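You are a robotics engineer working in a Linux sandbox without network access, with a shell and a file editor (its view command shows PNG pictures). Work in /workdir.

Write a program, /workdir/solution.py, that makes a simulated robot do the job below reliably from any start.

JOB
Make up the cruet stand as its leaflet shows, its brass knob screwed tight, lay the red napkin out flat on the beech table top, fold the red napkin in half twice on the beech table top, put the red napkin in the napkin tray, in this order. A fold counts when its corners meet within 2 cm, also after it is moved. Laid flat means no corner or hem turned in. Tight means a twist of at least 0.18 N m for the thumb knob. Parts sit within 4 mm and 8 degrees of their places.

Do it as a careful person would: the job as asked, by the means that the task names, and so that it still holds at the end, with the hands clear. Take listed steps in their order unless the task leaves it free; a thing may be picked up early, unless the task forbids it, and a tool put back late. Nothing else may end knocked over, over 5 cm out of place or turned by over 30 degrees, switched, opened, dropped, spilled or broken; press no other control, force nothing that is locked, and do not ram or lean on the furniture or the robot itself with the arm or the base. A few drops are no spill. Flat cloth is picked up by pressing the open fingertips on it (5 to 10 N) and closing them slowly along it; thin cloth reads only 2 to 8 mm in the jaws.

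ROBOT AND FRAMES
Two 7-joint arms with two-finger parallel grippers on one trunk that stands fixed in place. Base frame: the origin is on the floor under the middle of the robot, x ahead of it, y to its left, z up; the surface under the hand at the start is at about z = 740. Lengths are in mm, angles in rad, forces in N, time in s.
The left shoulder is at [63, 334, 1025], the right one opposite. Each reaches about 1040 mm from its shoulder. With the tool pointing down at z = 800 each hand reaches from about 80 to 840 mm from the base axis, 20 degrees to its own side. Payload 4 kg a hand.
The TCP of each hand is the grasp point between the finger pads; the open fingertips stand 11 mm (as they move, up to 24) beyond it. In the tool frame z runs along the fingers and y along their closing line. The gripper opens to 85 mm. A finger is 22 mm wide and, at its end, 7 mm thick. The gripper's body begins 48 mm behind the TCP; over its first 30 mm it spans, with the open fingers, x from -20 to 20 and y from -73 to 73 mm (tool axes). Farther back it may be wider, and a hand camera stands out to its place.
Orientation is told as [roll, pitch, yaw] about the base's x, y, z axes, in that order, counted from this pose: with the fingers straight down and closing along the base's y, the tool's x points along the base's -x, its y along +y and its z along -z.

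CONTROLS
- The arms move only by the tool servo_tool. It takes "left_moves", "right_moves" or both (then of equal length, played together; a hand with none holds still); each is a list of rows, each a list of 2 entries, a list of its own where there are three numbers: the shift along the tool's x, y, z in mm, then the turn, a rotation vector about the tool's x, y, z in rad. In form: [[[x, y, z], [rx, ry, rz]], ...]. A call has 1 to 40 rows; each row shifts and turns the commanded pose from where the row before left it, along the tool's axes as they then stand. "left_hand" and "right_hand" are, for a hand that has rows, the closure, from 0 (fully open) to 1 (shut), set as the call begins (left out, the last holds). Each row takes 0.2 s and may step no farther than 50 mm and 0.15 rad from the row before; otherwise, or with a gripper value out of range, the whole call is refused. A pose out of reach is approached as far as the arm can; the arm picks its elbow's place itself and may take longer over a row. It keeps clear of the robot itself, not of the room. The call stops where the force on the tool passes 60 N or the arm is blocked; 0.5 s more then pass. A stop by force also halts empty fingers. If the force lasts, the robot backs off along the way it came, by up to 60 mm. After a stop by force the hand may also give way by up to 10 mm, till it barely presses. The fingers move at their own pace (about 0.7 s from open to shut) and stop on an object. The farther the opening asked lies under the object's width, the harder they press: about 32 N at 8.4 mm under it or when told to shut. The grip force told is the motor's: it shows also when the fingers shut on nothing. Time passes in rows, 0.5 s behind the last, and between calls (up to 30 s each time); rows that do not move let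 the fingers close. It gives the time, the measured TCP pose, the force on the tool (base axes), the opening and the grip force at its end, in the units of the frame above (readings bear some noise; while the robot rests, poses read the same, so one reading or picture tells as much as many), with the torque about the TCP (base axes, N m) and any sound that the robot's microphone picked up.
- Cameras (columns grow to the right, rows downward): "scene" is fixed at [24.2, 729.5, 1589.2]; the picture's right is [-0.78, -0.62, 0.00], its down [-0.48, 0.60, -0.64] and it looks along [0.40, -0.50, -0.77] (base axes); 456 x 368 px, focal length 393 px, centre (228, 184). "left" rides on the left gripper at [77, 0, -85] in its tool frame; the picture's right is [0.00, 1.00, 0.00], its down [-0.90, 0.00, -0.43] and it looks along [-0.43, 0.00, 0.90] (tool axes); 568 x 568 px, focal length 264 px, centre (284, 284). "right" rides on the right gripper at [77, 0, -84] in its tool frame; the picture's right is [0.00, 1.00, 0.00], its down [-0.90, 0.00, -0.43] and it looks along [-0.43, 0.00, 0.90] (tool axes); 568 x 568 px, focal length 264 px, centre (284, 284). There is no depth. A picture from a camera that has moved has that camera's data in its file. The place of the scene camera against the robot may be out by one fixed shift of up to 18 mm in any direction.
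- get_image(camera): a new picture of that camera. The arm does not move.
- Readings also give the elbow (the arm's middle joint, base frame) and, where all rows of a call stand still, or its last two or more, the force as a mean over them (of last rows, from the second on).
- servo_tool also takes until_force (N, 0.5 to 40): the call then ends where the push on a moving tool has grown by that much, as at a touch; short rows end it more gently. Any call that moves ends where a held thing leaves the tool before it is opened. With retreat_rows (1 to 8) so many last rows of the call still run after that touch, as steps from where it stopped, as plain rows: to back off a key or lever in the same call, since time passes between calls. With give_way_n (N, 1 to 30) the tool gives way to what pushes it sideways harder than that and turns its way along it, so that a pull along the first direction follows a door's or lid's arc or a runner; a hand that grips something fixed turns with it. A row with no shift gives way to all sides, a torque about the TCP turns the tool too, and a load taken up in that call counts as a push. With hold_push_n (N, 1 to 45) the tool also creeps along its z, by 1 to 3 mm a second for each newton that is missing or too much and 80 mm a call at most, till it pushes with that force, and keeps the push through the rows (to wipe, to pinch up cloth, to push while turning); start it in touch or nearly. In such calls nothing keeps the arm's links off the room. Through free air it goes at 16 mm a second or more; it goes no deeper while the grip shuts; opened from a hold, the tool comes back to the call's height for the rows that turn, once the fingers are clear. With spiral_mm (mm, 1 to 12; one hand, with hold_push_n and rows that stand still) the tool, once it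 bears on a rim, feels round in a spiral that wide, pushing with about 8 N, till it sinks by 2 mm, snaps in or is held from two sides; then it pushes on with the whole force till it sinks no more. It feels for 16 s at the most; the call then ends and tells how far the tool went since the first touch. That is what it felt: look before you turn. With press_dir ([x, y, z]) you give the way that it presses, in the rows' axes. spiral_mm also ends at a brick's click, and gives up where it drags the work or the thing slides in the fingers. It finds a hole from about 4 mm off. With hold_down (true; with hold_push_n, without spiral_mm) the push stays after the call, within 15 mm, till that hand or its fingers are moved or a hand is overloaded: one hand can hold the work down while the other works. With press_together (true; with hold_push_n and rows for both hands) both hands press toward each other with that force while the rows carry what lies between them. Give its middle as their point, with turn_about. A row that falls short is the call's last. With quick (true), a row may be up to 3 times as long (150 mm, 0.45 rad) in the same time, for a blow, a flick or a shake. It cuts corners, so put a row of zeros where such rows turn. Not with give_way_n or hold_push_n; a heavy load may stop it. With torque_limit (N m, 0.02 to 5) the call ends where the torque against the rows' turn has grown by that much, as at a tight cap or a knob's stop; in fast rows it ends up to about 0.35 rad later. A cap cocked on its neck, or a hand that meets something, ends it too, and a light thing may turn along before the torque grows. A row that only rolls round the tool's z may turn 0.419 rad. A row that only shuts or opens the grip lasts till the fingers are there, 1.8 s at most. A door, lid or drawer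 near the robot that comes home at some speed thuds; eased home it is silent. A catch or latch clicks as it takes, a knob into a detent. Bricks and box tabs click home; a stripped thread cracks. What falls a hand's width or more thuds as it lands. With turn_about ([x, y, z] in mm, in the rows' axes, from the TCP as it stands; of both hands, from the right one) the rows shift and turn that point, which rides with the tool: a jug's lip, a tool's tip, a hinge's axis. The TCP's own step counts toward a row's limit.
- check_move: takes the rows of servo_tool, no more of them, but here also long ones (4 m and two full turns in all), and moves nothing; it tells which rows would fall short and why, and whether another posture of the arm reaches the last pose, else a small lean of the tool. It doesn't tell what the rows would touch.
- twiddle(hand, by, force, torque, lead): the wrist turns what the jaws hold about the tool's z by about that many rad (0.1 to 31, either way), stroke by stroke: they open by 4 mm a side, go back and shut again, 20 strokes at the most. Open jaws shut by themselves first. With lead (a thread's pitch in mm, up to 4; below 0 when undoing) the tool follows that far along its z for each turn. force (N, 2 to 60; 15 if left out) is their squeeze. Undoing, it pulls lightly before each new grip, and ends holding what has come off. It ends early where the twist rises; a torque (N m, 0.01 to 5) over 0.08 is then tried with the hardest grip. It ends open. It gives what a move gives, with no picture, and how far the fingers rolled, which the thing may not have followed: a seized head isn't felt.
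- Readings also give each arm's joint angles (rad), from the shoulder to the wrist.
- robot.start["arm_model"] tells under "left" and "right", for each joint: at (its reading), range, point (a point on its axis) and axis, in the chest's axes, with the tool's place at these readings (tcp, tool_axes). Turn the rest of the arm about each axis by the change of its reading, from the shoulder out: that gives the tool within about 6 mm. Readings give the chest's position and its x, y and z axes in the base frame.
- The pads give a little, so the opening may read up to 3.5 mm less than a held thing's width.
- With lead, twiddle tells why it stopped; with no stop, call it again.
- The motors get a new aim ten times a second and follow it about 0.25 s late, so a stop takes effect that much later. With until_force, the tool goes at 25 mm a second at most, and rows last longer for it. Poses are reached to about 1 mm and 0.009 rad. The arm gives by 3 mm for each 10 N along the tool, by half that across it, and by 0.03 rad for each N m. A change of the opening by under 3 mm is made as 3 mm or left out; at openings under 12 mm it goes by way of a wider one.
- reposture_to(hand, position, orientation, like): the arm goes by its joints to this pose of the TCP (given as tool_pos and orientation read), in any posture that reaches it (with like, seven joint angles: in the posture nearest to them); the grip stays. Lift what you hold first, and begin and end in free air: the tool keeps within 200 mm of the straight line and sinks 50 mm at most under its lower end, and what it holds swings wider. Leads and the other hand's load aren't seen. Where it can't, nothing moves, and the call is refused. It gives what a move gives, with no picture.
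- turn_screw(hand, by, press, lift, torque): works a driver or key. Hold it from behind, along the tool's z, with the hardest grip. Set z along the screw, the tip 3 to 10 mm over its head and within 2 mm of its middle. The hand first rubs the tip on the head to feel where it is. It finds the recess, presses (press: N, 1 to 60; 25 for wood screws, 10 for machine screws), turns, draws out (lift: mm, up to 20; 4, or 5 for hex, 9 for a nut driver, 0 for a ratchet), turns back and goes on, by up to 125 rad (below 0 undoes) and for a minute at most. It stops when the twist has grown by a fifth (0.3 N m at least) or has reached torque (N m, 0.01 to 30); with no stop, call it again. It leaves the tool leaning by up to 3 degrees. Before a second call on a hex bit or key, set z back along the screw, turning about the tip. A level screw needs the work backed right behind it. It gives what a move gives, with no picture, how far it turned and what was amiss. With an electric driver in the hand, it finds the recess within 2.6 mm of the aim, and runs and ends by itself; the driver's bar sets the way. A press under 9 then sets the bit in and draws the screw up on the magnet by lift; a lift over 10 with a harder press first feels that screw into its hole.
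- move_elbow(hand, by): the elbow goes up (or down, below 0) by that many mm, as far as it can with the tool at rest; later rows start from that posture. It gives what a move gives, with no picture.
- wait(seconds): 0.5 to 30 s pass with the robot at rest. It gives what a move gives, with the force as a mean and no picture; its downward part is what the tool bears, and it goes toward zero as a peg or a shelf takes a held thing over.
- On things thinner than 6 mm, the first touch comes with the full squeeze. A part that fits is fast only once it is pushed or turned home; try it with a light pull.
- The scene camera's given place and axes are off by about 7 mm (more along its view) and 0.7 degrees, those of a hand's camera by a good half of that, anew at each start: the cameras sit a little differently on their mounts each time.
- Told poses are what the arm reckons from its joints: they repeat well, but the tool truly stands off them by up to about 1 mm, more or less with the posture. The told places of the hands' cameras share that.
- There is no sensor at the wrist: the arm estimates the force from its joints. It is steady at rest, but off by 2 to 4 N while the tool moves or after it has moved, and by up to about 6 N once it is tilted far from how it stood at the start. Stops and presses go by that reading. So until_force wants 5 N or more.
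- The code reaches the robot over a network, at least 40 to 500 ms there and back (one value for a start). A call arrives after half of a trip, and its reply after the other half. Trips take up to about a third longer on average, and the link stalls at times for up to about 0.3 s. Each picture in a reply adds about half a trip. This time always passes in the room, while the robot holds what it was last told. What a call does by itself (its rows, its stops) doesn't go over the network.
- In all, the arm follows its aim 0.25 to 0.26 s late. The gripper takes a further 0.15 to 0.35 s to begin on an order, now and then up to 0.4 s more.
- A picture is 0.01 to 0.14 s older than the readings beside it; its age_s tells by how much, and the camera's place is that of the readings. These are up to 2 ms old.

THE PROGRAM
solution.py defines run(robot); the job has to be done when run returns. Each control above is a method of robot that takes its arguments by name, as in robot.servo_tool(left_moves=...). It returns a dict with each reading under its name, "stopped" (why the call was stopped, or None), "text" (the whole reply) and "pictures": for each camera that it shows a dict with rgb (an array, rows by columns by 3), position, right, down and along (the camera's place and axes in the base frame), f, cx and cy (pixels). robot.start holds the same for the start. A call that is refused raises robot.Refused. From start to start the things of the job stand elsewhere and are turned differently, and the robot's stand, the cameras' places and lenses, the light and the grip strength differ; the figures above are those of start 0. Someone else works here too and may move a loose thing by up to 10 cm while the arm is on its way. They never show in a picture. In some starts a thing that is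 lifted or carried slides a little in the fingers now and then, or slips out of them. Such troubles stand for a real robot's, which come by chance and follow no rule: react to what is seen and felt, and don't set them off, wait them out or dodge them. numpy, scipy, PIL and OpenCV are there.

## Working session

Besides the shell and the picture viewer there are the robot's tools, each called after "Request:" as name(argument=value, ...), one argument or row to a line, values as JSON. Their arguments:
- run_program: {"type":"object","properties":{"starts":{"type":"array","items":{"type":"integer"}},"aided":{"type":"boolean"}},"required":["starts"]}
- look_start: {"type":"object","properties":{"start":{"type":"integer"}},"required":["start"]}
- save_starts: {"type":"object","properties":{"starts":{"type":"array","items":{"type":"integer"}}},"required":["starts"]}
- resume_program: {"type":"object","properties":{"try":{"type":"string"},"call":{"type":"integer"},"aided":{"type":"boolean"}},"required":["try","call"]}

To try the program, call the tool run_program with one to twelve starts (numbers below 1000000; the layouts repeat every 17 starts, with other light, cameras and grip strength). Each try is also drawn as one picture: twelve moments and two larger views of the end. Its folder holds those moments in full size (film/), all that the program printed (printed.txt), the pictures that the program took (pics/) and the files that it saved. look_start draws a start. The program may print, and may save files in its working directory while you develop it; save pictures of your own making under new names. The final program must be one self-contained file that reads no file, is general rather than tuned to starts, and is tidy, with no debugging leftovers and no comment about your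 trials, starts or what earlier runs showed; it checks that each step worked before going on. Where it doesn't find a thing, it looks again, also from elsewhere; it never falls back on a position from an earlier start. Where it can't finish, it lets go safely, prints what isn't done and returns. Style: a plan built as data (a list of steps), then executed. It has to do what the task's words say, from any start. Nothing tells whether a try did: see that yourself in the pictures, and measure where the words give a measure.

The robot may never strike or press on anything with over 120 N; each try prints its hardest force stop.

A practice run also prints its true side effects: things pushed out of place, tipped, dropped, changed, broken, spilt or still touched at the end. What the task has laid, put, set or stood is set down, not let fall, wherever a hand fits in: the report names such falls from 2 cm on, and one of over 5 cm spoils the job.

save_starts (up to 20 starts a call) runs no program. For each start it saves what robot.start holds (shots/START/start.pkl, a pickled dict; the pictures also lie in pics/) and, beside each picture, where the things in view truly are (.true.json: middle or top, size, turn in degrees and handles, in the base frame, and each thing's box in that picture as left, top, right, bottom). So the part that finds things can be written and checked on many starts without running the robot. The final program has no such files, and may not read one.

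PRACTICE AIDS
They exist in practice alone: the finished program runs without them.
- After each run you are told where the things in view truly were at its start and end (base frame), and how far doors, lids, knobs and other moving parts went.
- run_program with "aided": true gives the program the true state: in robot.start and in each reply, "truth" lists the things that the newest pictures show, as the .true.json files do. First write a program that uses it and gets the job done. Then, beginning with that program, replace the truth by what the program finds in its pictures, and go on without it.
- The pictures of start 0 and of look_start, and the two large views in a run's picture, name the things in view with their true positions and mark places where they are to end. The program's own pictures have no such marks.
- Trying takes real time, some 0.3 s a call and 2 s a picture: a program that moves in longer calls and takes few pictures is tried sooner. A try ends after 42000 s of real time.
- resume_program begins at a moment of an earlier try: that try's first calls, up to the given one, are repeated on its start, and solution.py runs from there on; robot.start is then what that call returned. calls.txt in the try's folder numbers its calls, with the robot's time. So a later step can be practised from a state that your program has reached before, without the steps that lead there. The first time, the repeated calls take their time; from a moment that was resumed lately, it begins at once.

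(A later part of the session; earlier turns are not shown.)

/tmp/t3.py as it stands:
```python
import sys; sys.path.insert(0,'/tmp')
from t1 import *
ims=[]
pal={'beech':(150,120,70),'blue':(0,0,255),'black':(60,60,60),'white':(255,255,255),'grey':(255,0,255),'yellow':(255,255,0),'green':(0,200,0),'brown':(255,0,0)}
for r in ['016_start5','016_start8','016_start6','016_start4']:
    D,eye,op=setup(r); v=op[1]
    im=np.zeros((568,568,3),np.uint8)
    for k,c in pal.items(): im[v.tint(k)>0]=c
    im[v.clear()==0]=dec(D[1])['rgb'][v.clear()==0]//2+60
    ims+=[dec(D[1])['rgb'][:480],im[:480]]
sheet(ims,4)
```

```bash
cd /workdir && cat src/a_core.py
```

```text
"""Cruet stand and napkin: assemble the stand, then spread, fold and stow the napkin."""
import itertools

import cv2
import numpy as np
from scipy import ndimage, optimize
from scipy.spatial.transform import Rotation

HANDS = ("left", "right")
UP = np.array([0.0, 0.0, 1.0])
TOOL_DOWN = np.diag([-1.0, 1.0, -1.0])
STILL = [[0.0, 0.0, 0.0], [0.0, 0.0, 0.0]]
FULL_OPENING = 85.0


class Failed(Exception):
    """A step did not work out; the plan may try it again."""


class OutOfReach(Failed):
    """An arm fell short of a pose."""


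# ---------------------------------------------------------------- geometry

def unit(v):
    v = np.asarray(v, float)
    return v / max(np.linalg.norm(v), 1e-9)


def turn(rotvec):
    return Rotation.from_rotvec(rotvec).as_matrix()


def rotvec_of(matrix):
    return Rotation.from_matrix(matrix).as_rotvec()


def wrap(angle):
    return (angle + np.pi) % (2 * np.pi) - np.pi


def heading(angle):
    return np.array([np.cos(angle), np.sin(angle), 0.0])


def bearing(v):
    return float(np.arctan2(v[1], v[0]))


def at(xy, z):
    return np.array([xy[0], xy[1], z], float)


def apart(a, b):
    return float(np.hypot(a[0] - b[0], a[1] - b[1]))


def down(yaw=0.0, lean=0.0, toward=None):
    """Tool axes: fingers down, camera trailing behind heading `yaw`, tips leaning `toward` a heading."""
    toward = yaw if toward is None else toward
    return turn(np.cross(heading(toward), UP) * lean) @ turn(UP * yaw) @ TOOL_DOWN


def tip_reach(opening):
    """How far the fingertips stand beyond the TCP at this opening."""
    return float(np.interp(opening, [0, 20, 36, 50, 65, 85], [24.0, 23.8, 22.5, 20.5, 17.5, 11.0]))


# ---------------------------------------------------------------- arm model

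class Arm:
    """Kinematics of one arm, to foresee what it reaches and how its wrist winds up."""

    def __init__(self, model, chest):
        self.zero = np.array(model["at"])
        self.limit = np.array(model["range"])
        self.points = np.array(model["point"]) + chest
        self.axes = np.array([unit(a) for a in model["axis"]])
        self.tcp = np.array(model["tcp"]) + chest
        self.tool = Rotation.from_matrix(np.array(model["tool_axes"]).T).as_matrix()
        self.shoulder = self.points[1]

    def forward(self, q):
        spins = turn(self.axes * (q - self.zero)[:, None])
        rot, shift, points, axes = np.eye(3), np.zeros(3), [], []
        for spin, point, axis in zip(spins, self.points, self.axes):
            points.append(rot @ point + shift)
            axes.append(rot @ axis)
            shift = shift + rot @ (point - spin @ point)
            rot = rot @ spin
        return rot @ self.tcp + shift, rot @ self.tool, np.array(points), np.array(axes)

    def follow(self, q, poses):
        """Joint angles after tracking these poses with an endless last joint, and the worst miss in mm."""
        q, worst = np.array(q, float), 0.0
        low, high = self.limit[:6, 0] + 0.05, self.limit[:6, 1] - 0.05
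        low[3] = 0.25
        for position, axes in poses:
            for _ in range(8):
                p, r, points, joints = self.forward(q)
                error = np.r_[(position - p) / 300, rotvec_of(axes @ r.T)]
                if np.linalg.norm(error) < 0.004:
                    break
                jac = np.vstack([np.cross(joints, p - points).T / 300, joints.T])
                ease = np.r_[np.clip(np.minimum(q[:6] - low, high - q[:6]) / 0.3, 0.15, 1), 1]
                step = ease * (jac.T @ np.linalg.solve(jac * ease @ jac.T + 2e-3 * np.eye(6), error))
                q += step / max(1.0, np.abs(step).max() / 0.4)
                q[:6] = np.clip(q[:6], low, high)
            worst = max(worst, 300 * np.linalg.norm(error))
        return q, worst

    def stretch(self, position, axes):
        """Share of the arm's length that it takes to put the wrist behind this pose."""
        hand = np.linalg.norm(self.tcp - self.points[5])
        length = np.linalg.norm(self.points[3] - self.points[1]) + np.linalg.norm(self.points[5] - self.points[3])
        return np.linalg.norm(position - hand * axes[:, 2] - self.shoulder) / length


# ---------------------------------------------------------------- motion

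def glide(start, end, count, spin=0):
    """Poses on the straight way from one pose to another, with `spin` more full turns of the wrist."""
    swing = rotvec_of(start[1].T @ end[1])
    return [(start[0] + (end[0] - start[0]) * t, start[1] @ turn(swing * t) @ turn(UP * 2 * np.pi * spin * t))
            for t in np.arange(1, count + 1) / count]


def rows_along(start, path):
    """The servo rows that lead from a pose through these others."""
    return [[(r.T @ (position - p)).tolist(), rotvec_of(r.T @ axes).tolist()]
            for (p, r), (position, axes) in zip([start, *path], path)]


def rows_needed(start, end, step, spin=0, swing=0.14):
    twist = rotvec_of(start[1].T @ end[1])
    angle = np.hypot(np.linalg.norm(twist[:2]), twist[2] + 2 * np.pi * spin)
    if spin:
        angle += np.linalg.norm(twist[:2])
    return int(max(1, np.ceil(np.linalg.norm(end[0] - start[0]) / step), np.ceil(angle / swing)))


class Body:
    """The robot's two hands: readings, the poses last commanded, and moves in the base frame."""

    def __init__(self, robot):
        self.robot = robot
        self.now = dict(robot.start)
        chest = np.array(self.now["chest position"], float)
        self.arms = {h: Arm(robot.start["arm_model"][h], chest) for h in HANDS}
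        self.aim = {h: self.pose(h) for h in HANDS}
        self.first_joints = {h: self.joints(h) for h in HANDS}

    def pose(self, hand):
        axes = Rotation.from_euler("xyz", self.now[hand + "_orientation"]).as_matrix() @ TOOL_DOWN
        return np.array(self.now[hand + "_tool_pos"], float), axes

    def width(self, hand):
        return self.now[hand + "_grip_width"]

    def force(self, hand):
        return np.array(self.now[hand + "_wrist_force"], float)

    def joints(self, hand):
        return np.array(self.now[hand + "_joint angles"], float)

    def call(self, control, **arguments):
        reply = getattr(self.robot, control)(**arguments)
        self.now.update(reply)
        return reply

    def play(self, paths, opening=None, **options):
        """Lead the hands through these poses, one a row. Tells whether an awaited touch ended the move."""
        for hand, width in (opening or {}).items():
            options[hand + "_hand"] = float(np.clip(1 - width / FULL_OPENING, 0, 1))
        total = len(next(iter(paths.values())))
        for first in range(0, total, 40):
            moves = {}
            for hand, path in paths.items():
                moves[hand + "_moves"] = rows_along(self.aim[hand], path[first:first + 40])
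                self.aim[hand] = path[first:first + 40][-1]
            reply = self.call("servo_tool", **moves, **options)
            stopped = reply["stopped"]
            for hand in paths:
                (p, r), (aim_p, aim_r) = self.pose(hand), self.aim[hand]
                miss = max(np.linalg.norm(p - aim_p), 100 * np.linalg.norm(rotvec_of(r.T @ aim_r)))
                if stopped or miss > 2.5:
                    self.aim[hand] = (p, r)
                if miss > 10 and not stopped and any(hand in key and "out of reach" in key for key in reply):
                    raise OutOfReach(f"the {hand} hand cannot reach {np.round(aim_p)}")
            if stopped and ("spiral_mm" in options or "until_force" in options and "changed by" in stopped):
                return True
            if stopped:
                raise Failed(stopped)
        return False

    def reaches(self, hand, poses):
        """Ask the robot whether the hand gets through these poses from where it is."""
        reply = self.robot.check_move(**{hand + "_moves": rows_along(self.aim[hand], poses)})
        return "fall short" not in reply["text"]

    def untangle(self, hand):
        """Bring an arm whose wrist is at its end back into its first posture, fingers down."""
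        position = self.pose(hand)[0]
        try:
            self.call("reposture_to", hand=hand, position=at(position, max(position[2] + 60, 1000)).tolist(),
                      orientation=[0, 0, 0], like=self.first_joints[hand].tolist())
        except self.robot.Refused as refusal:
            raise Failed(f"the {hand} arm is stuck") from refusal
        self.aim[hand] = self.pose(hand)

    def foresee(self, hand, poses):
        """Joint angles and worst miss if the hand went through these poses by the short way."""
        way, last = [], self.aim[hand]
        for pose in poses:
            way += glide(last, pose, rows_needed(last, pose, 80, swing=0.35))
            last = pose
        return self.arms[hand].follow(self.joints(hand), way)

    def move(self, goals, step=45.0, swing=0.14, unwind=False, then=(), **options):
        """Move hands straight to {hand: (position, axes)}; with `unwind` the wrist may go the long way round."""
        goals = {h: (np.array(p, float), self.aim[h][1] if r is None else r) for h, (p, r) in goals.items()}
        spins = dict.fromkeys(goals, 0)
        if unwind:
            for hand, goal in goals.items():
                wrist = [self.foresee(hand, [goal, *then][:n + 1])[0][6] for n in range(len(then) + 1)]
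                middle = (max(wrist) + min(wrist)) / 2
                if np.abs(wrist).max() > 2.9 and abs(middle) > np.pi:
                    arm = self.arms[hand]
                    spins[hand] = -int(np.sign(middle) * np.sign(arm.axes[6] @ arm.tool[:, 2]))
        count = max(rows_needed(self.aim[h], g, step, spins[h], swing) for h, g in goals.items())
        return self.play({h: glide(self.aim[h], g, count, spins[h]) for h, g in goals.items()}, **options)

    def go(self, hand, position, axes=None, opening=None, **options):
        opening = None if opening is None else {hand: opening}
        return self.move({hand: (position, axes)}, opening=opening, **options)

    def shift(self, hand, by, **options):
        return self.go(hand, self.aim[hand][0] + np.array(by, float), **options)

    def jaws(self, hand, opening, rows=1, **options):
        return self.play({hand: [self.aim[hand]] * rows}, {hand: opening}, **options)

    def leaning(self, hand, position, axes, most=0.97):
        """These axes, with the fingers leaned away from the shoulder as far as it takes to reach a position."""
        arm = self.arms[hand]
        hinge = np.cross(heading(bearing(position - arm.shoulder)), UP)
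        leaned = [turn(hinge * lean) @ axes for lean in np.arange(0, 0.9, 0.04)]
        return next((r for r in leaned if arm.stretch(position, r) < most), leaned[-1])

    def settle(self, hand, position, axes, within=0.6):
        """Trim the commanded pose till the measured one is where it should be."""
        for _ in range(4):
            p, r = self.pose(hand)
            if np.linalg.norm(position - p) < within and np.linalg.norm(rotvec_of(r.T @ axes)) < 0.008:
                break
            aim_p, aim_r = self.aim[hand]
            self.go(hand, aim_p + 0.8 * (position - p), turn(0.8 * rotvec_of(axes @ r.T)) @ aim_r)
```

```bash
cd /workdir && cat src/f_cloth.py src/g_napkin.py exp/g11.py
```

```text
# ---------------------------------------------------------------- seeing the napkin

SIDE, LYING = 318.0, TABLE + 1


def across(way):
    """The level direction to the left of another."""
    return np.cross(UP, unit(at(way, 0)))


def disc(radius):
    return cv2.getStructuringElement(cv2.MORPH_ELLIPSE, (2 * radius + 1,) * 2)


class Cloth:
    """The napkin as some views show it: mapped from straight above, a millimetre to a cell."""

    def __init__(self, views, middle, half=330, level=LYING):
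        self.views, self.level = views, level
        self.origin = at(middle, level) - [half, half, 0]
        self.plane = self.origin + mesh(np.arange(2 * half), np.arange(2 * half), 0)
        red = (mean_tint(views, "red", self.plane) > 0).astype(np.uint8)
        labels, count = ndimage.label(cv2.morphologyEx(red, cv2.MORPH_CLOSE, disc(9)))
        sizes = np.bincount(labels.ravel(), minlength=2)[1:]
        if sizes.max() < 2500:
            raise Failed("the napkin was not found")
        self.mask = ndimage.binary_fill_holes(labels == sizes.argmax() + 1)
        self.area, self.middle = float(self.mask.sum()), self.plane[self.mask].mean(0)
        border = max(cv2.findContours(self.mask.astype(np.uint8), cv2.RETR_EXTERNAL, cv2.CHAIN_APPROX_NONE)[0], key=len)
        self.outline = self.plane[border[:, 0, 1], border[:, 0, 0]]

    def covers(self, points):
        return pick(self.mask.astype(np.float32), (points - self.origin)[..., 1::-1]) > 0.5

    def paleness(self, points):
        """From 0 on the red ground to 1 on a stripe."""
        seen = sum(view.sees(points) for view in self.views)
        redness = sum(pick(view.colours()[..., 1], view.project(points)) * view.sees(points) for view in self.views)
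        return np.clip((0.65 - redness / np.maximum(seen, 1e-3)) / 0.5, 0, 1) * (seen > 0.9) * self.covers(points)

    def on_stripe(self, point, way, reach=24):
        """The nearest point on a stripe that runs about along `way` near a point."""
        offsets = np.arange(-reach, reach + 0.1, 0.5)
        patch = at(point, self.level) + offsets[:, None, None] * across(way) + np.arange(-9, 10)[:, None] * unit(at(way, 0))
        profile = ndimage.gaussian_filter1d(np.median(self.paleness(patch), 1), 5)
        if np.ptp(profile) < 0.2:
            raise Failed("the napkin's middle stripe cannot be made out")
        return at(point, self.level) + offsets[profile.argmax()] * across(way)

    def edge(self, point, way):
        """Where the cloth ends, going from a point on it along `way`."""
        line = at(point, self.level) + np.outer(np.arange(0, 400, 0.5), unit(at(way, 0)))
        return line[np.argmin(self.covers(line))]

    def tip(self, way):
        """The point of the outline that lies farthest along a direction."""
        return self.outline[np.argmax(self.outline @ way)]

    def corner(self, first, second):
        """Where the two edges meet that face these directions; a curled tip does not count."""
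        tip, normals, levels = self.tip(first + second), [], []
        for facing, other in ((first, second), (second, first)):
            lines = tip - np.arange(14, 62, 2)[:, None, None] * other - np.arange(-25, 25, 0.5)[:, None] * facing
            covered = self.covers(lines)
            rim = lines[np.arange(len(lines)), covered.argmax(1)]
            rim = rim[covered.any(1) & ~covered[:, 0] & (sum(view.sees(rim + 4 * facing) for view in self.views) > 0.9)]
            if len(rim) < 10:
                return tip
            slope, level = np.polyfit(rim @ other, rim @ facing, 1)
            normals.append((facing - slope * other)[:2])
            levels.append(level)
        return at(np.linalg.solve(normals, levels), self.level)


# ---------------------------------------------------------------- handling the napkin

SIDES = {"left": 1, "right": -1}
INSET, BITE, LANDING = 21.0, 46.0, 45.0


def tips_at(point, axes, opening=0.0):
    """The pose that puts the fingertips at a point."""
    return np.asarray(point, float) - axes[:, 2] * tip_reach(opening), axes


class Napkin:
    """Spreading, folding and stowing the napkin."""

    def __init__(self, place):
        self.place, self.body = place, place.body
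        self.spot = None

    def tips(self, hand):
        position, axes = self.body.pose(hand)
        return position + axes[:, 2] * tip_reach(self.body.width(hand))

    def reaching(self, hand, point, axes, opening=0.0):
        """The pose with the fingertips at a point, leaned as far as it takes to reach there."""
        axes = self.body.leaning(hand, tips_at(point, axes, opening)[0], axes, 0.985)
        return tips_at(point, axes, opening)

    def lead(self, points, axes, opening=0.0, step=20.0, **options):
        """Move the fingertips of one hand or both straight to {hand: point}."""
        return self.body.move({h: self.reaching(h, p, axes[h], opening) for h, p in points.items()}, step, **options)

    def hover(self, poses, opening):
        """Bring the hands, from their own sides, to poses just above the cloth."""
        body, middle = self.body, np.mean([p for p, _ in poses.values()], 0)
        for hand, (position, axes) in sorted(poses.items(), reverse=True):
            self.place.travel(hand, at(position + 50 * unit(position - middle), CLEAR), axes, opening=opening)
        body.move({h: self.reaching(h, at(p, TABLE + 70), r) for h, (p, r) in poses.items()}, opening=dict.fromkeys(poses, opening))
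        body.move(poses, step=30)
        for hand, pose in poses.items():
            body.settle(hand, *pose, 1.0)

    def press(self, poses, rows, opening=None, force=7):
        """Bear on the cloth while the hands shift to these poses and the fingers to an opening."""
        body = self.body
        body.play({h: [(at(p, body.aim[h][0][2]), r)] * rows for h, (p, r) in poses.items()},
                  None if opening is None else dict.fromkeys(poses, opening), hold_push_n=force)
        body.aim.update({hand: body.pose(hand) for hand in poses})

    def scoop(self, edges, inward, axes, bite, layers):
        """Take all layers at {hand: point of an edge}: one finger pins them `bite` mm in, the other sweeps the edge up."""
        def poses(opening):
            lean = turn(across(inward) * -0.75 * max(layers, 2) / (max(opening, 18) + 7))
            return {h: tips_at(at(p + inward * (bite - opening / 2), TABLE + 7 + 2 * layers), lean @ axes[h], opening)
                    for h, p in edges.items()}

        first, *openings = np.linspace(bite + 5, 18, round((bite - 4) / 8.5))
        self.hover(poses(first), first)
        self.press(poses(first), 7)
        for opening in openings:
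            self.press(poses(opening), 2, opening)
        self.press(poses(2 + 2 * layers), 3, 0)

    def facing(self, line):
        """Tool axes for two hands side by side along a line from the right one to the left, cameras outward."""
        return {h: down(bearing(-s * line)) for h, s in SIDES.items()}

    def carry(self, middle, line, span, height, step=25.0):
        """Bring the fingertips of both hands onto a line; hands one behind the other lean to their own sides."""
        splay = 0.13 * abs(line[0]) * (span < 200)
        axes = {h: turn(np.array([-s * splay, 0, 0])) @ r for (h, s), r in zip(SIDES.items(), self.facing(line).values())}
        self.lead({h: at(middle + s * span / 2 * line, height) for h, s in SIDES.items()}, axes, step=step)

    def take_end(self, cloth, outward, layers):
        """Scoop up the end that faces `outward` by its corners."""
        side = across(outward) * np.sign(across(outward).sum())
        corners = {h: cloth.corner(outward, s * side) for h, s in SIDES.items()}
        line = unit(corners["left"] - corners["right"])
        outward = across(line) * np.sign(across(line) @ outward)
        grips = {h: cloth.edge(corners[h] - s * INSET * line - 25 * outward, outward) for h, s in SIDES.items()}
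        self.scoop(grips, -outward, self.facing(line), BITE, layers)
        return line, -outward

    def fold(self, cloth, outward, layers, goal, way):
        """Hang the napkin by one end, lay its free half along `way` from `goal`, and bring the held end back over it."""
        line, inward = self.take_end(cloth, outward, layers)
        DEV(self, "scooped")
        start = [self.tips(hand) for hand in HANDS]
        middle, span, free = np.mean(start, 0), apart(*start), SIDE - BITE
        self.carry(middle + 15 * inward, line, span, TABLE + 40)
        self.carry(middle + 130 * inward, line, span, TABLE + free + 15, 30)
        DEV(self, "up")
        line = across(way) * np.sign(across(way) @ line)
        for along, height in ((-45, free + 15), (50, free - 14), (215, 92), (160, 100), (105, 56)):
            self.carry(goal + along * way, line, span, TABLE + height)
            DEV(self, f"a{along}")
        level = TABLE + 2 * layers
        ends = {h: Cloth([self.place.look(h)], goal + s * span / 2 * line, 130, level).corner(-way, s * line)
                for h, s in SIDES.items()}
        print("ends", ends)
        line = unit(ends["left"] - ends["right"])
        way = across(line) * np.sign(across(line) @ way)
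        middle = (ends["left"] + ends["right"]) / 2 + LANDING * way
        self.carry(middle + 12 * way, line, span, level + 22)
        self.carry(middle, line, span, level + 9, 10)
        DEV(self, "down")
        self.body.move({h: tips_at(self.tips(h) - 22 * way, self.body.aim[h][1], 60) for h in HANDS}, 6,
                       opening=dict.fromkeys(HANDS, 60))
        DEV(self, "opened")
        self.body.move({h: (self.body.aim[h][0] + 60 * UP, None) for h in HANDS})

    def part(self):
        """Raise both hands off the cloth and draw each to its own side."""
        body = self.body
        here = {hand: body.aim[hand][0] for hand in HANDS}
        if apart(*here.values()) < 330:
            away = unit(at(here["left"] - here["right"], 0))
            for rise, spread in ((CLEAR + 20, 20 * away), (CLEAR + 60, 40 * away + [0, 110, 0])):
                goals = {h: at(here[h] + s * spread, max(here[h][2], rise)) for h, s in SIDES.items()}
                body.move({h: (p, body.leaning(h, p, body.aim[h][1], 0.985)) for h, p in goals.items()})

    def survey(self):
        """Look down on the work spot with the right hand, the left one out of the way."""
        self.part()
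        self.place.park("left")
        return Cloth([self.place.view_from("right", at(self.spot, 1040), TOOL_DOWN)], self.spot)
DEVCAMS.update(a105='r',opened='r')
def run(robot):
    w,b=workplace(robot); nk=Napkin(w); X,Y=np.eye(3)[:2]
    nk.spot=np.array([480.,110,741]); cl=nk.survey()
    way=heading(0.25)
    nk.fold(cl,-X,1,np.array([400.,60,741]),way)
    nk.spot=np.array([480.,80,741]); cl=look(nk,'fold1')
    nk.fold(cl,across(way),2,np.array([460.,170,741]),-Y)
    nk.spot=np.array([460.,90,741]); cl=look(nk,'fold2'); rel(b,'end',False)
```

```bash
cd /workdir && cat src/d_place.py src/z_dev.py exp/cl.py exp/t3.py mk.sh
```

```text
# ---------------------------------------------------------------- the workplace

CLEAR = ROD_TOP + 24
PARKED = {"left": np.array([400.0, 420.0, 1080.0]), "right": np.array([400.0, -420.0, 1080.0])}


class Workplace:
    """The robot at the table: looking, and crossing the table above all that stands on it."""

    def __init__(self, robot):
        self.body = Body(robot)
        self.eyes = {hand: Eye() for hand in HANDS}
        self.table = None

    def look(self, hand):
        picture = self.body.call("get_image", camera=hand)["pictures"][hand]
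        return View(picture, self.eyes[hand], self.body.pose(hand), self.body.width(hand))

    def travel(self, hand, position, axes, level=CLEAR + 14, opening=None, then=()):
        """Rise to a level and cross to above a position; the hand turns only well back from the leaflet."""
        body = self.body
        here, start_axes = body.aim[hand]
        start, end = at(here, max(here[2], level)), at(position, max(position[2], level))

        def kept_back(point):
            limit = self.table.leaflet_foot - 40 + 0.37 * (point[2] - 900) if self.table else np.inf
            return np.r_[min(point[0], limit), point[1:]] if point[2] < 1040 else point

        for point, wanted, crossing in ((start, start_axes, False), (kept_back(start), start_axes, False),
                                        (kept_back(end), axes, True), (end, axes, False)):
            if crossing or np.linalg.norm(point - body.aim[hand][0]) > 1:
                body.go(hand, point, body.leaning(hand, point, wanted, 0.985), unwind=crossing,
                        opening=opening if crossing else None, then=[(position, axes), *then])

    def view_from(self, hand, position, axes):
        self.travel(hand, position, axes, opening=FULL_OPENING)
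        return self.look(hand)

    def lower(self, hand, position, axes, force=10):
        """Go down to a pose, feeling for things in the way."""
        for _ in range(3):
            before = self.body.pose(hand)[0]
            if not self.body.go(hand, position, axes, step=20, until_force=force):
                return
            if np.linalg.norm(self.body.pose(hand)[0] - before) < 6:
                break
        raise Failed(f"something is in the way of the {hand} hand")

    def withdraw(self, hand):
        """Raise an empty hand clear of the table, whatever posture it was left in."""
        position = self.body.aim[hand][0]
        try:
            self.travel(hand, position, self.body.aim[hand][1], CLEAR + 60)
            self.travel(hand, position, TOOL_DOWN, CLEAR + 60, opening=FULL_OPENING)
        except OutOfReach:
            self.body.untangle(hand)

    def park(self, hand):
        self.travel(hand, PARKED[hand], TOOL_DOWN)

# ---- development aids
import time as _time, json as _json, pickle as _pickle, os as _os
_call=Body.call
_n=[0]
def log(*a):
    with open('log.txt','a') as f: _print(*a,file=f)
import builtins as _b
_print=_b.print
def _logged(self,control,**a):
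    t=_time.time(); r=_call(self,control,**a); _n[0]+=1
    hs=[h for h in HANDS if h+'_moves' in a or a.get('hand')==h]
    if control=='get_image':
        if SAVE_PICS:
            c=dict(r['pictures'][a['camera']]); c['png']=cv2.imencode('.png',c.pop('rgb'))[1]
            with open('data.pkl','ab') as f: _pickle.dump(dict(n=_n[0],cam=a['camera'],pic=c,truth=r.get('truth'),tag=TAG[0],now={k:v for k,v in self.now.items() if k.startswith(('left_','right_'))}),f)
        n=[t for t in (r.get('truth') or []) if t['name']=='red napkin']
        if DEV_LOG: log(f'#{_n[0]}   pic',a['camera'],*([n[0].get('own_corners'),n[0].get('lies_open')] if n else []))
        return r
    extra={k:str(v)[:150] for k,v in r.items() if not k.startswith(('left_','right_','chest','left joints','right joints','stopped')) and k not in('text','truth','pictures','time_s')}
    if DEV_LOG and 'time_s' in r: log(f"#{_n[0]} {r['time_s']} {control[:5]}",*[f"{h[0].upper()}{len(a.get(h+'_moves',[]))} {np.round(r[h+'_tool_pos'],1).tolist()} {np.round(r[h+'_orientation'],2).tolist()} q{np.round(r[h+'_joint angles'][3:],1).tolist()} F{np.round(r[h+'_wrist_force']).astype(int).tolist()} w{r[h+'_grip_width']} g{r[h+'_grip_force']}" for h in hs],(r['stopped'] or '')[:75],f'[{_time.time()-t:.0f}s]',extra or '')
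    return r
DEV_LOG=True
SAVE_PICS=True
TAG=['']
Body.call=_logged
_init=Body.__init__
def _init2(self,robot):
    if 'arm_model' not in robot.start:
        robot.start['arm_model']=_pickle.load(open('/workdir/shots/0/start.pkl','rb'))['arm_model']
    if 'left_tool_pos' not in robot.start: robot.start.update(robot.wait(seconds=0.5))
    _init(self,robot)
Body.__init__=_init2
def thing(b,name):
    for t in b.now.get('truth') or []:
        if t['name']==name and 'centre' in t: return t
def pic(b,c): return b.call('get_image',camera=c)['pictures'][c]
def DEV(*a): pass
# dev cloth helpers
KN={}
def nap(b):
    t=thing(b,'red napkin')
    if t: KN['red napkin']=t
    return KN.get('red napkin')
def corners(b): return np.array(nap(b)['own_corners'])
def ortho(p,c,half=260,mm=1.0,z=741):
    n=int(2*half/mm); g=(np.arange(n)-n/2+.5)*mm
    P=np.stack([c[0]-g[:,None]+0*g[None],c[1]-g[None]+0*g[:,None],np.full((n,n),z)],-1)-np.array(p['position'])
    d=P@np.array(p['along']); u=p['cx']-.5+p['f']*(P@np.array(p['right']))/d; v=p['cy']-.5+p['f']*(P@np.array(p['down']))/d
    return cv2.remap(np.ascontiguousarray(p['rgb']),u.astype(np.float32),v.astype(np.float32),cv2.INTER_CUBIC)
_s=[0]
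def save(im,name):
    _s[0]+=1; cv2.imwrite(f's{_s[0]:02d}_{name}.png',im[:,:,::-1])
def snap(b,name,cam='scene',c=(520,60)):
    p=pic(b,cam); im=p['rgb']
    if cam=='scene':
        v=at(c,830)-p['position']; u=int(p['cx']+p['f']*(v@p['right'])/(v@p['along'])); w=int(p['cy']+p['f']*(v@p['down'])/(v@p['along']))
        im=cv2.resize(cv2.copyMakeBorder(im,130,130,130,130,0)[w:w+260,u:u+260],(520,520),interpolation=cv2.INTER_CUBIC)
    save(im,name)
def park(b,h):
    s=1 if h=='left' else -1
    return at([400,s*400],1080),down(0)
def top(b,name,c,h='right'):
    o='left' if h=='right' else 'right'
    p=np.array([min(c[0]-10,600),c[1],1075.0])
    b.move({x:(at(b.aim[x][0],max(b.aim[x][0][2],930)),b.leaning(x,at(b.aim[x][0],max(b.aim[x][0][2],930)),b.aim[x][1])) for x in HANDS})
    if b.aim[o][0][2]<1000: b.go(o,at([min(b.aim[o][0][0],520),b.aim[o][0][1]+(150 if o=='left' else -150)],1000))
    b.move({o:(park(b,o)[0],b.aim[o][1])}); b.go(h,p,b.leaning(h,p,down(0)),opening=85,unwind=True)
    q=pic(b,h); im=ortho(q,c); C=corners(b)
    for i,k in enumerate(C):
        u=(int(260+c[1]-k[1]),int(260+c[0]-k[0])); cv2.circle(im,u,3,(0,255,255),-1); cv2.putText(im,str(i),(u[0]+4,u[1]-4),0,.5,(0,255,255),1)
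    cv2.putText(im,f"{name} {nap(b)['lies_open']}",(4,510),0,.5,(0,255,0),1)
    save(im,name); print(name,'call',_n[0],'open',nap(b)['lies_open'],C.astype(int).tolist(),'sides',[int(np.linalg.norm(C[i]-C[i-1])) for i in range(4)],'diag',[int(np.linalg.norm(C[i]-C[i+2])) for i in (0,1)])
    return C
def tips(p,R,op=0):
    return np.array(p,float)-R[:,2]*tip_reach(op)+UP*11*abs(R[2,0])
def paxes(b,h,p,closing,prefer=None):
    best=None
    for yaw in (closing+np.pi/2,closing-np.pi/2):
        for lean in sorted(np.arange(-0.7,0.71,0.05),key=abs):
            R=down(yaw,lean)
            if b.arms[h].stretch(tips(at(p,800),R),R)<0.97: break
        q=b.foresee(h,[(tips(at(p,760),R),R)])[0]
        cost=max(abs(wrap(q[6]))-2.2,0)*3+(0 if prefer is None else -np.cos(yaw-prefer))+(lean<-0.5)*3
        if best is None or cost<best[0]: best=(cost,R)
    return best[1]
def pinch(b,pts,R,op=48,F=6,z=741):
    b.move({h:(tips(at(p,860),R[h],op),b.leaning(h,tips(at(p,860),R[h],op),R[h],0.985)) for h,p in pts.items()},opening={h:op for h in pts},unwind=True)
    b.move({h:(tips(at(p,z+8),R[h],op),R[h]) for h,p in pts.items()},step=30)
    for h,p in pts.items(): b.settle(h,tips(at(p,z+8),R[h],op),R[h],1.0)
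    b.play({h:[b.aim[h]]*6 for h in pts},hold_push_n=F)
    b.play({h:[b.aim[h]]*3 for h in pts},{h:0 for h in pts},hold_push_n=F)
    for h in pts: b.aim[h]=b.pose(h)
    b.play({h:[b.aim[h]] for h in pts},{h:0 for h in pts})
    print('pinched',[(h,b.width(h)) for h in pts])
def unpinch(b,hs,op=48,F=5):
    b.play({h:[b.aim[h]]*5 for h in hs},hold_push_n=F)
    b.play({h:[b.aim[h]]*3 for h in hs},{h:op for h in hs},hold_push_n=F)
    for h in hs: b.aim[h]=b.pose(h)
def rise(b,hs,by,step=20): b.move({h:(b.aim[h][0]+UP*by,None) for h in hs},step=step)
def both(b,x,yc,z,sep,Y,lean=0,**k):
    G={}
    for h,s in zip(HANDS,(1,-1)):
        R=down(Y[h],lean,0); p=np.array([x,yc+s*sep/2,z]); R=b.leaning(h,p-24*R[:,2],R,0.98); G[h]=(p-24*R[:,2],R)
    return b.move(G,**k)
def tipsep(b): return float(np.linalg.norm((b.pose('left')[0]+24*b.pose('left')[1][:,2])-(b.pose('right')[0]+24*b.pose('right')[1][:,2])))
def yaw_of(R): return bearing(R[:,1])-np.pi/2
def stroke(b,pts,ways,R,F=5,op=0,rows=8):
    b.move({h:(tips(at(p,860),R[h],op),b.leaning(h,tips(at(p,860),R[h],op),R[h],0.985)) for h,p in pts.items()},opening={h:op for h in pts},unwind=True)
    b.move({h:(tips(at(p,749),R[h],op),R[h]) for h,p in pts.items()},step=30)
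    b.play({h:[b.aim[h]]*6 for h in pts},hold_push_n=F)
    for h in pts: b.aim[h]=b.pose(h)
    b.play({h:glide(b.aim[h],(b.aim[h][0]+ways[h],b.aim[h][1]),rows) for h in pts},hold_push_n=F)
    for h in pts: b.aim[h]=b.pose(h)
def show(b,n): pic(b,'scene'); C=corners(b); print(n,C.astype(int).tolist(),'gaps',[int(np.linalg.norm(C[i]-C[j])) for i,j in ((0,1),(2,3),(0,3),(1,2),(0,2),(1,3))]); return C
def one(b,h,p,R,**k): return b.go(h,np.array(p,float)-24*R[:,2],R,**k)
def duo(b,mid,ang,sep,R0,ang0,**k):
    """tips on a line through mid at heading ang (right -> left)"""
    G={}
    for h,s in zip(HANDS,(1,-1)):
        R=turn(UP*(ang-ang0))@R0[h]; G[h]=(tips(np.array(mid,float)+s*sep/2*heading(ang),R),R)
    return b.move(G,**k)
def tipxy(b,h): return b.pose(h)[0]+24*b.pose(h)[1][:,2]
def lay_line(b,mid,n,ang,sep,R,path,step=18):
    for s,z in path: duo(b,at(mid+n*s,z),ang,sep,R,ang,step=step)
_play=Body.play
def _play2(self,*a,**k):
    try: return _play(self,*a,**k)
    except Failed as e:
        if 'left the tool' not in str(e): raise
        print('(left the tool)'); return False
Body.play=_play2
def close_look(b,h,name,p,yaw=None,z=860,half=90):
    R=down(yaw if yaw is not None else 0.0); b.go(h,at(p,z),R,opening=85,unwind=True); q=pic(b,h)
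    save(ortho(q,p,half,half/260),name); return q
def workplace(robot,s=0):
    w=Workplace(robot)
    for h in HANDS:
        st=_pickle.load(open(f'/workdir/shots/{s}/start.pkl','rb')); ax=Rotation.from_euler('xyz',st[h+'_orientation']).as_matrix()@TOOL_DOWN
        calibrate(w.eyes[h],[View(st['pictures'][h],w.eyes[h],(np.array(st[h+'_tool_pos']),ax),85)])
    return w,w.body
def hover(b,pts,R,op,z=749):
    b.move({h:(tips(at(p,860),R[h],op),b.leaning(h,tips(at(p,860),R[h],op),R[h],0.985)) for h,p in pts.items()},opening={h:op for h in pts},unwind=True)
    b.move({h:(tips(at(p,z),R[h],op),R[h]) for h,p in pts.items()},step=30)
    for h,p in pts.items(): b.settle(h,tips(at(p,z),R[h],op),R[h],1.0)
def nip(b,hs,F=8):
    b.play({h:[b.aim[h]]*6 for h in hs},hold_push_n=F)
    b.play({h:[b.aim[h]]*3 for h in hs},{h:0 for h in hs},hold_push_n=F)
    for h in hs: b.aim[h]=b.pose(h)
    b.play({h:[b.aim[h]] for h in hs},{h:0 for h in hs})
    print('pinched',[(h,b.width(h)) for h in hs])
def scoop(b,edges,inward,R0,op=50,steps=(42,34,26,18),F=6,dh=1.5,out=4,tag=None,z0=860):
    """outer pad starts `out` outside the edge; inner finger stays put"""
    def pose(h,w,z):
        R=turn(np.cross(inward,UP)*dh/(max(w,14)+7))@R0[h]
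        return tips(at(edges[h]+inward*(op-out-w/2),z),R,w),R
    hs=list(edges)
    b.move({h:pose(h,op,z0) for h in hs},opening={h:op for h in hs},unwind=True)
    b.move({h:pose(h,op,749) for h in hs},step=30)
    for h in hs: b.settle(h,*pose(h,op,749),1.0)
    b.play({h:[b.aim[h]]*6 for h in hs},hold_push_n=F)
    if tag: snap(b,'on',tag)
    for w in steps:
        P={}
        for h in hs:
            b.aim[h]=b.pose(h); p,R=pose(h,w,741); P[h]=[(at(p,b.aim[h][0][2]),R)]*3
        b.play(P,{h:w for h in hs},hold_push_n=F)
    for h in hs: b.aim[h]=b.pose(h)
    b.play({h:[b.aim[h]]*3 for h in hs},{h:0 for h in hs},hold_push_n=F)
    for h in hs: b.aim[h]=b.pose(h)
    b.play({h:[b.aim[h]] for h in hs},{h:0 for h in hs}); print('scooped',[(h,b.width(h)) for h in hs])
    if tag: snap(b,'shut',tag)
def carry(b,T,R0,n,way,step=18):
    """way: (s along n, z, lean of the tips toward n)"""
    for s,z,lean in way:
        G={}
        for h in T:
            R=turn(np.cross(n,UP)*lean)@R0[h]; G[h]=(at(T[h]+n*s,z)-24*R[:,2],R)
        b.move(G,step=step)
def gaps(b,n):
    C=corners(b); print(f'{n:8s}',C.astype(int).tolist(),'gaps',[int(np.linalg.norm(C[i]-C[j])) for i,j in ((0,1),(2,3),(0,3),(1,2),(0,2),(1,3))])
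def DEV(nk,tag):
    b=nk.body
    for h in DEVCAMS.get(tag,''): snap(b,tag+h,{'l':'left','r':'right','s':'scene'}[h])
    if not DEVCAMS.get(tag): pic(b,'scene')
    gaps(b,tag); print('   tips',[(nk.tips(h).round().astype(int).tolist(),b.width(h)) for h in HANDS])
DEVCAMS={}
def look(nk,name):
    cl=nk.survey(); b=nk.body; p=b.now['pictures']['right']; C=corners(b); c=cl.middle; half=max(110,np.abs(cl.outline-c).max()+25)
    im=ortho(p,c,half,half/260)
    for i,k in enumerate(C):
        u=(int(260+(c[1]-k[1])*260/half),int(260+(c[0]-k[0])*260/half)); cv2.circle(im,u,3,(0,255,255),-1); cv2.putText(im,str(i),(u[0]+4,u[1]-4),0,.5,(0,255,255),1)
    save(im,name); gaps(b,name); print('   call',_n[0],'t',b.now['time_s'],'open',nap(b)['lies_open'],'area',round(cl.area/SIDE**2,3)); return cl
def shove(b,frm,to,z=790):
    R=down(0); b.go('left',at(b.aim['left'][0],max(b.aim['left'][0][2],920))); b.go('left',at(frm,920),R,opening=60,unwind=True); b.go('left',at(frm,z)); b.jaws('left',0); b.go('left',at(frm,910)); b.go('left',at(to,910)); b.go('left',at(to,z+1),step=30); b.jaws('left',60); b.go('left',at(to,920))
def rel(b,n,shot=True):
    if shot: pic(b,'scene')
    C=corners(b); o=np.argsort(C[:,2]) if not hasattr(rel,'o') else rel.o; rel.o=o
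    print(f'{n:8s}',C[0].astype(int).tolist(),(C[1:]-C[0]).astype(int).tolist(),'spread',int(max(np.linalg.norm(p-q) for p in C for q in C)))
def DEV(nk,tag):
    b=nk.body
    for h in DEVCAMS.get(tag,''): snap(b,tag+h,{'l':'left','r':'right','s':'scene'}[h],*([(458,-200)] if h=='s' else []))
    rel(b,tag,not DEVCAMS.get(tag))
def scoop2(nk,edges,inward,axes,ops,F=6,dh=1.5,out=4,rise=0,each=None):
    b=nk.body
    def poses(w):
        k=(ops[0]-w)/(ops[0]-ops[-1]); d=dh-rise*min(1,k*2.5)
        lean=turn(across(inward)*-d/(w+7))
        return {h:tips_at(at(p+inward*(ops[0]-out-w/2),TABLE+9+8),lean@axes[h],w) for h,p in edges.items()}
    def press(P,rows,w=None):
        b.play({h:[(at(p,b.aim[h][0][2]),r)]*rows for h,(p,r) in P.items()},None if w is None else dict.fromkeys(P,w),hold_push_n=F)
        b.aim.update({h:b.pose(h) for h in P})
    nk.hover(poses(ops[0]),ops[0]); press(poses(ops[0]),9)
    if each: DEV(nk,f'w{ops[0]}')
    for w in ops[1:]:
        press(poses(w),2,w)
        if each: DEV(nk,f'w{w}')
    press(poses(ops[-1]),3,0)
def DEV(nk,tag):
    b=nk.body
    for h in DEVCAMS.get(tag,''): snap(b,tag+h,{'l':'left','r':'right','s':'scene'}[h],*([(458,-200)] if h=='s' else []))
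    if not DEVCAMS.get(tag): pic(b,'scene')
    C=corners(b)
    if max(np.linalg.norm(p-q) for p in C for q in C)<70: rel(b,tag,False)
    else: print(f'{tag:8s}',C.astype(int).tolist())
    if tag in ('scooped','down'): print('   tips',[(nk.tips(h).round().astype(int).tolist(),b.width(h)) for h in HANDS])
def pat(nk,h,p,F=10,op=0):
    b=nk.body; R=down(0); nk.hover({h:tips_at(at(p,765),R,op)},op); nk.press({h:b.aim[h]},10,force=F); DEV(nk,'pressed'); rise(b,[h],60); DEV(nk,'patted')
DEVCAMS.update(scooped='r',w72='r',w54='r',w36='r',inside='r',back24='r')
def run(robot):
    w,b=workplace(robot); nk=Napkin(w); rel(b,'start')
    nk.spot=np.array([540.,150,741]); cl=nk.survey()
    out=np.array([0,-1.,0]); edge=cl.edge(cl.middle,out); R={'right':down(0)}
    scoop2(nk,{'right':edge},-out,R,(72,63,54,45,36,27,18),F=8,dh=3,out=7,each=1); DEV(nk,'scooped'); print(edge,nk.tips('right'),b.width('right'))
    t=nk.tips('right'); nk.lead({'right':t+[0,-25,30]},R); DEV(nk,'lift')
    nk.lead({'right':[458,-60,800]},R); DEV(nk,'rim')
    nk.lead({'right':[458,-170,805]},R); DEV(nk,'over')
    nk.lead({'right':[458,-260,790]},R); nk.lead({'right':[458,-275,757]},R); DEV(nk,'inside')
    for k in (8,16,24): nk.lead({'right':[458,-275+k,755]},R); DEV(nk,f'back{k}')
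    b.jaws('right',40); DEV(nk,'open'); nk.lead({'right':[458,-251,860]},R,40)
    nk.spot=np.array([458.,-220,745]); cl=look(nk,'tray'); rel(b,'end')
#!/bin/bash
cd /workdir; cat src/[a-y]_*.py src/z_dev.py "$@" > solution.py; python3 -m py_compile solution.py
```

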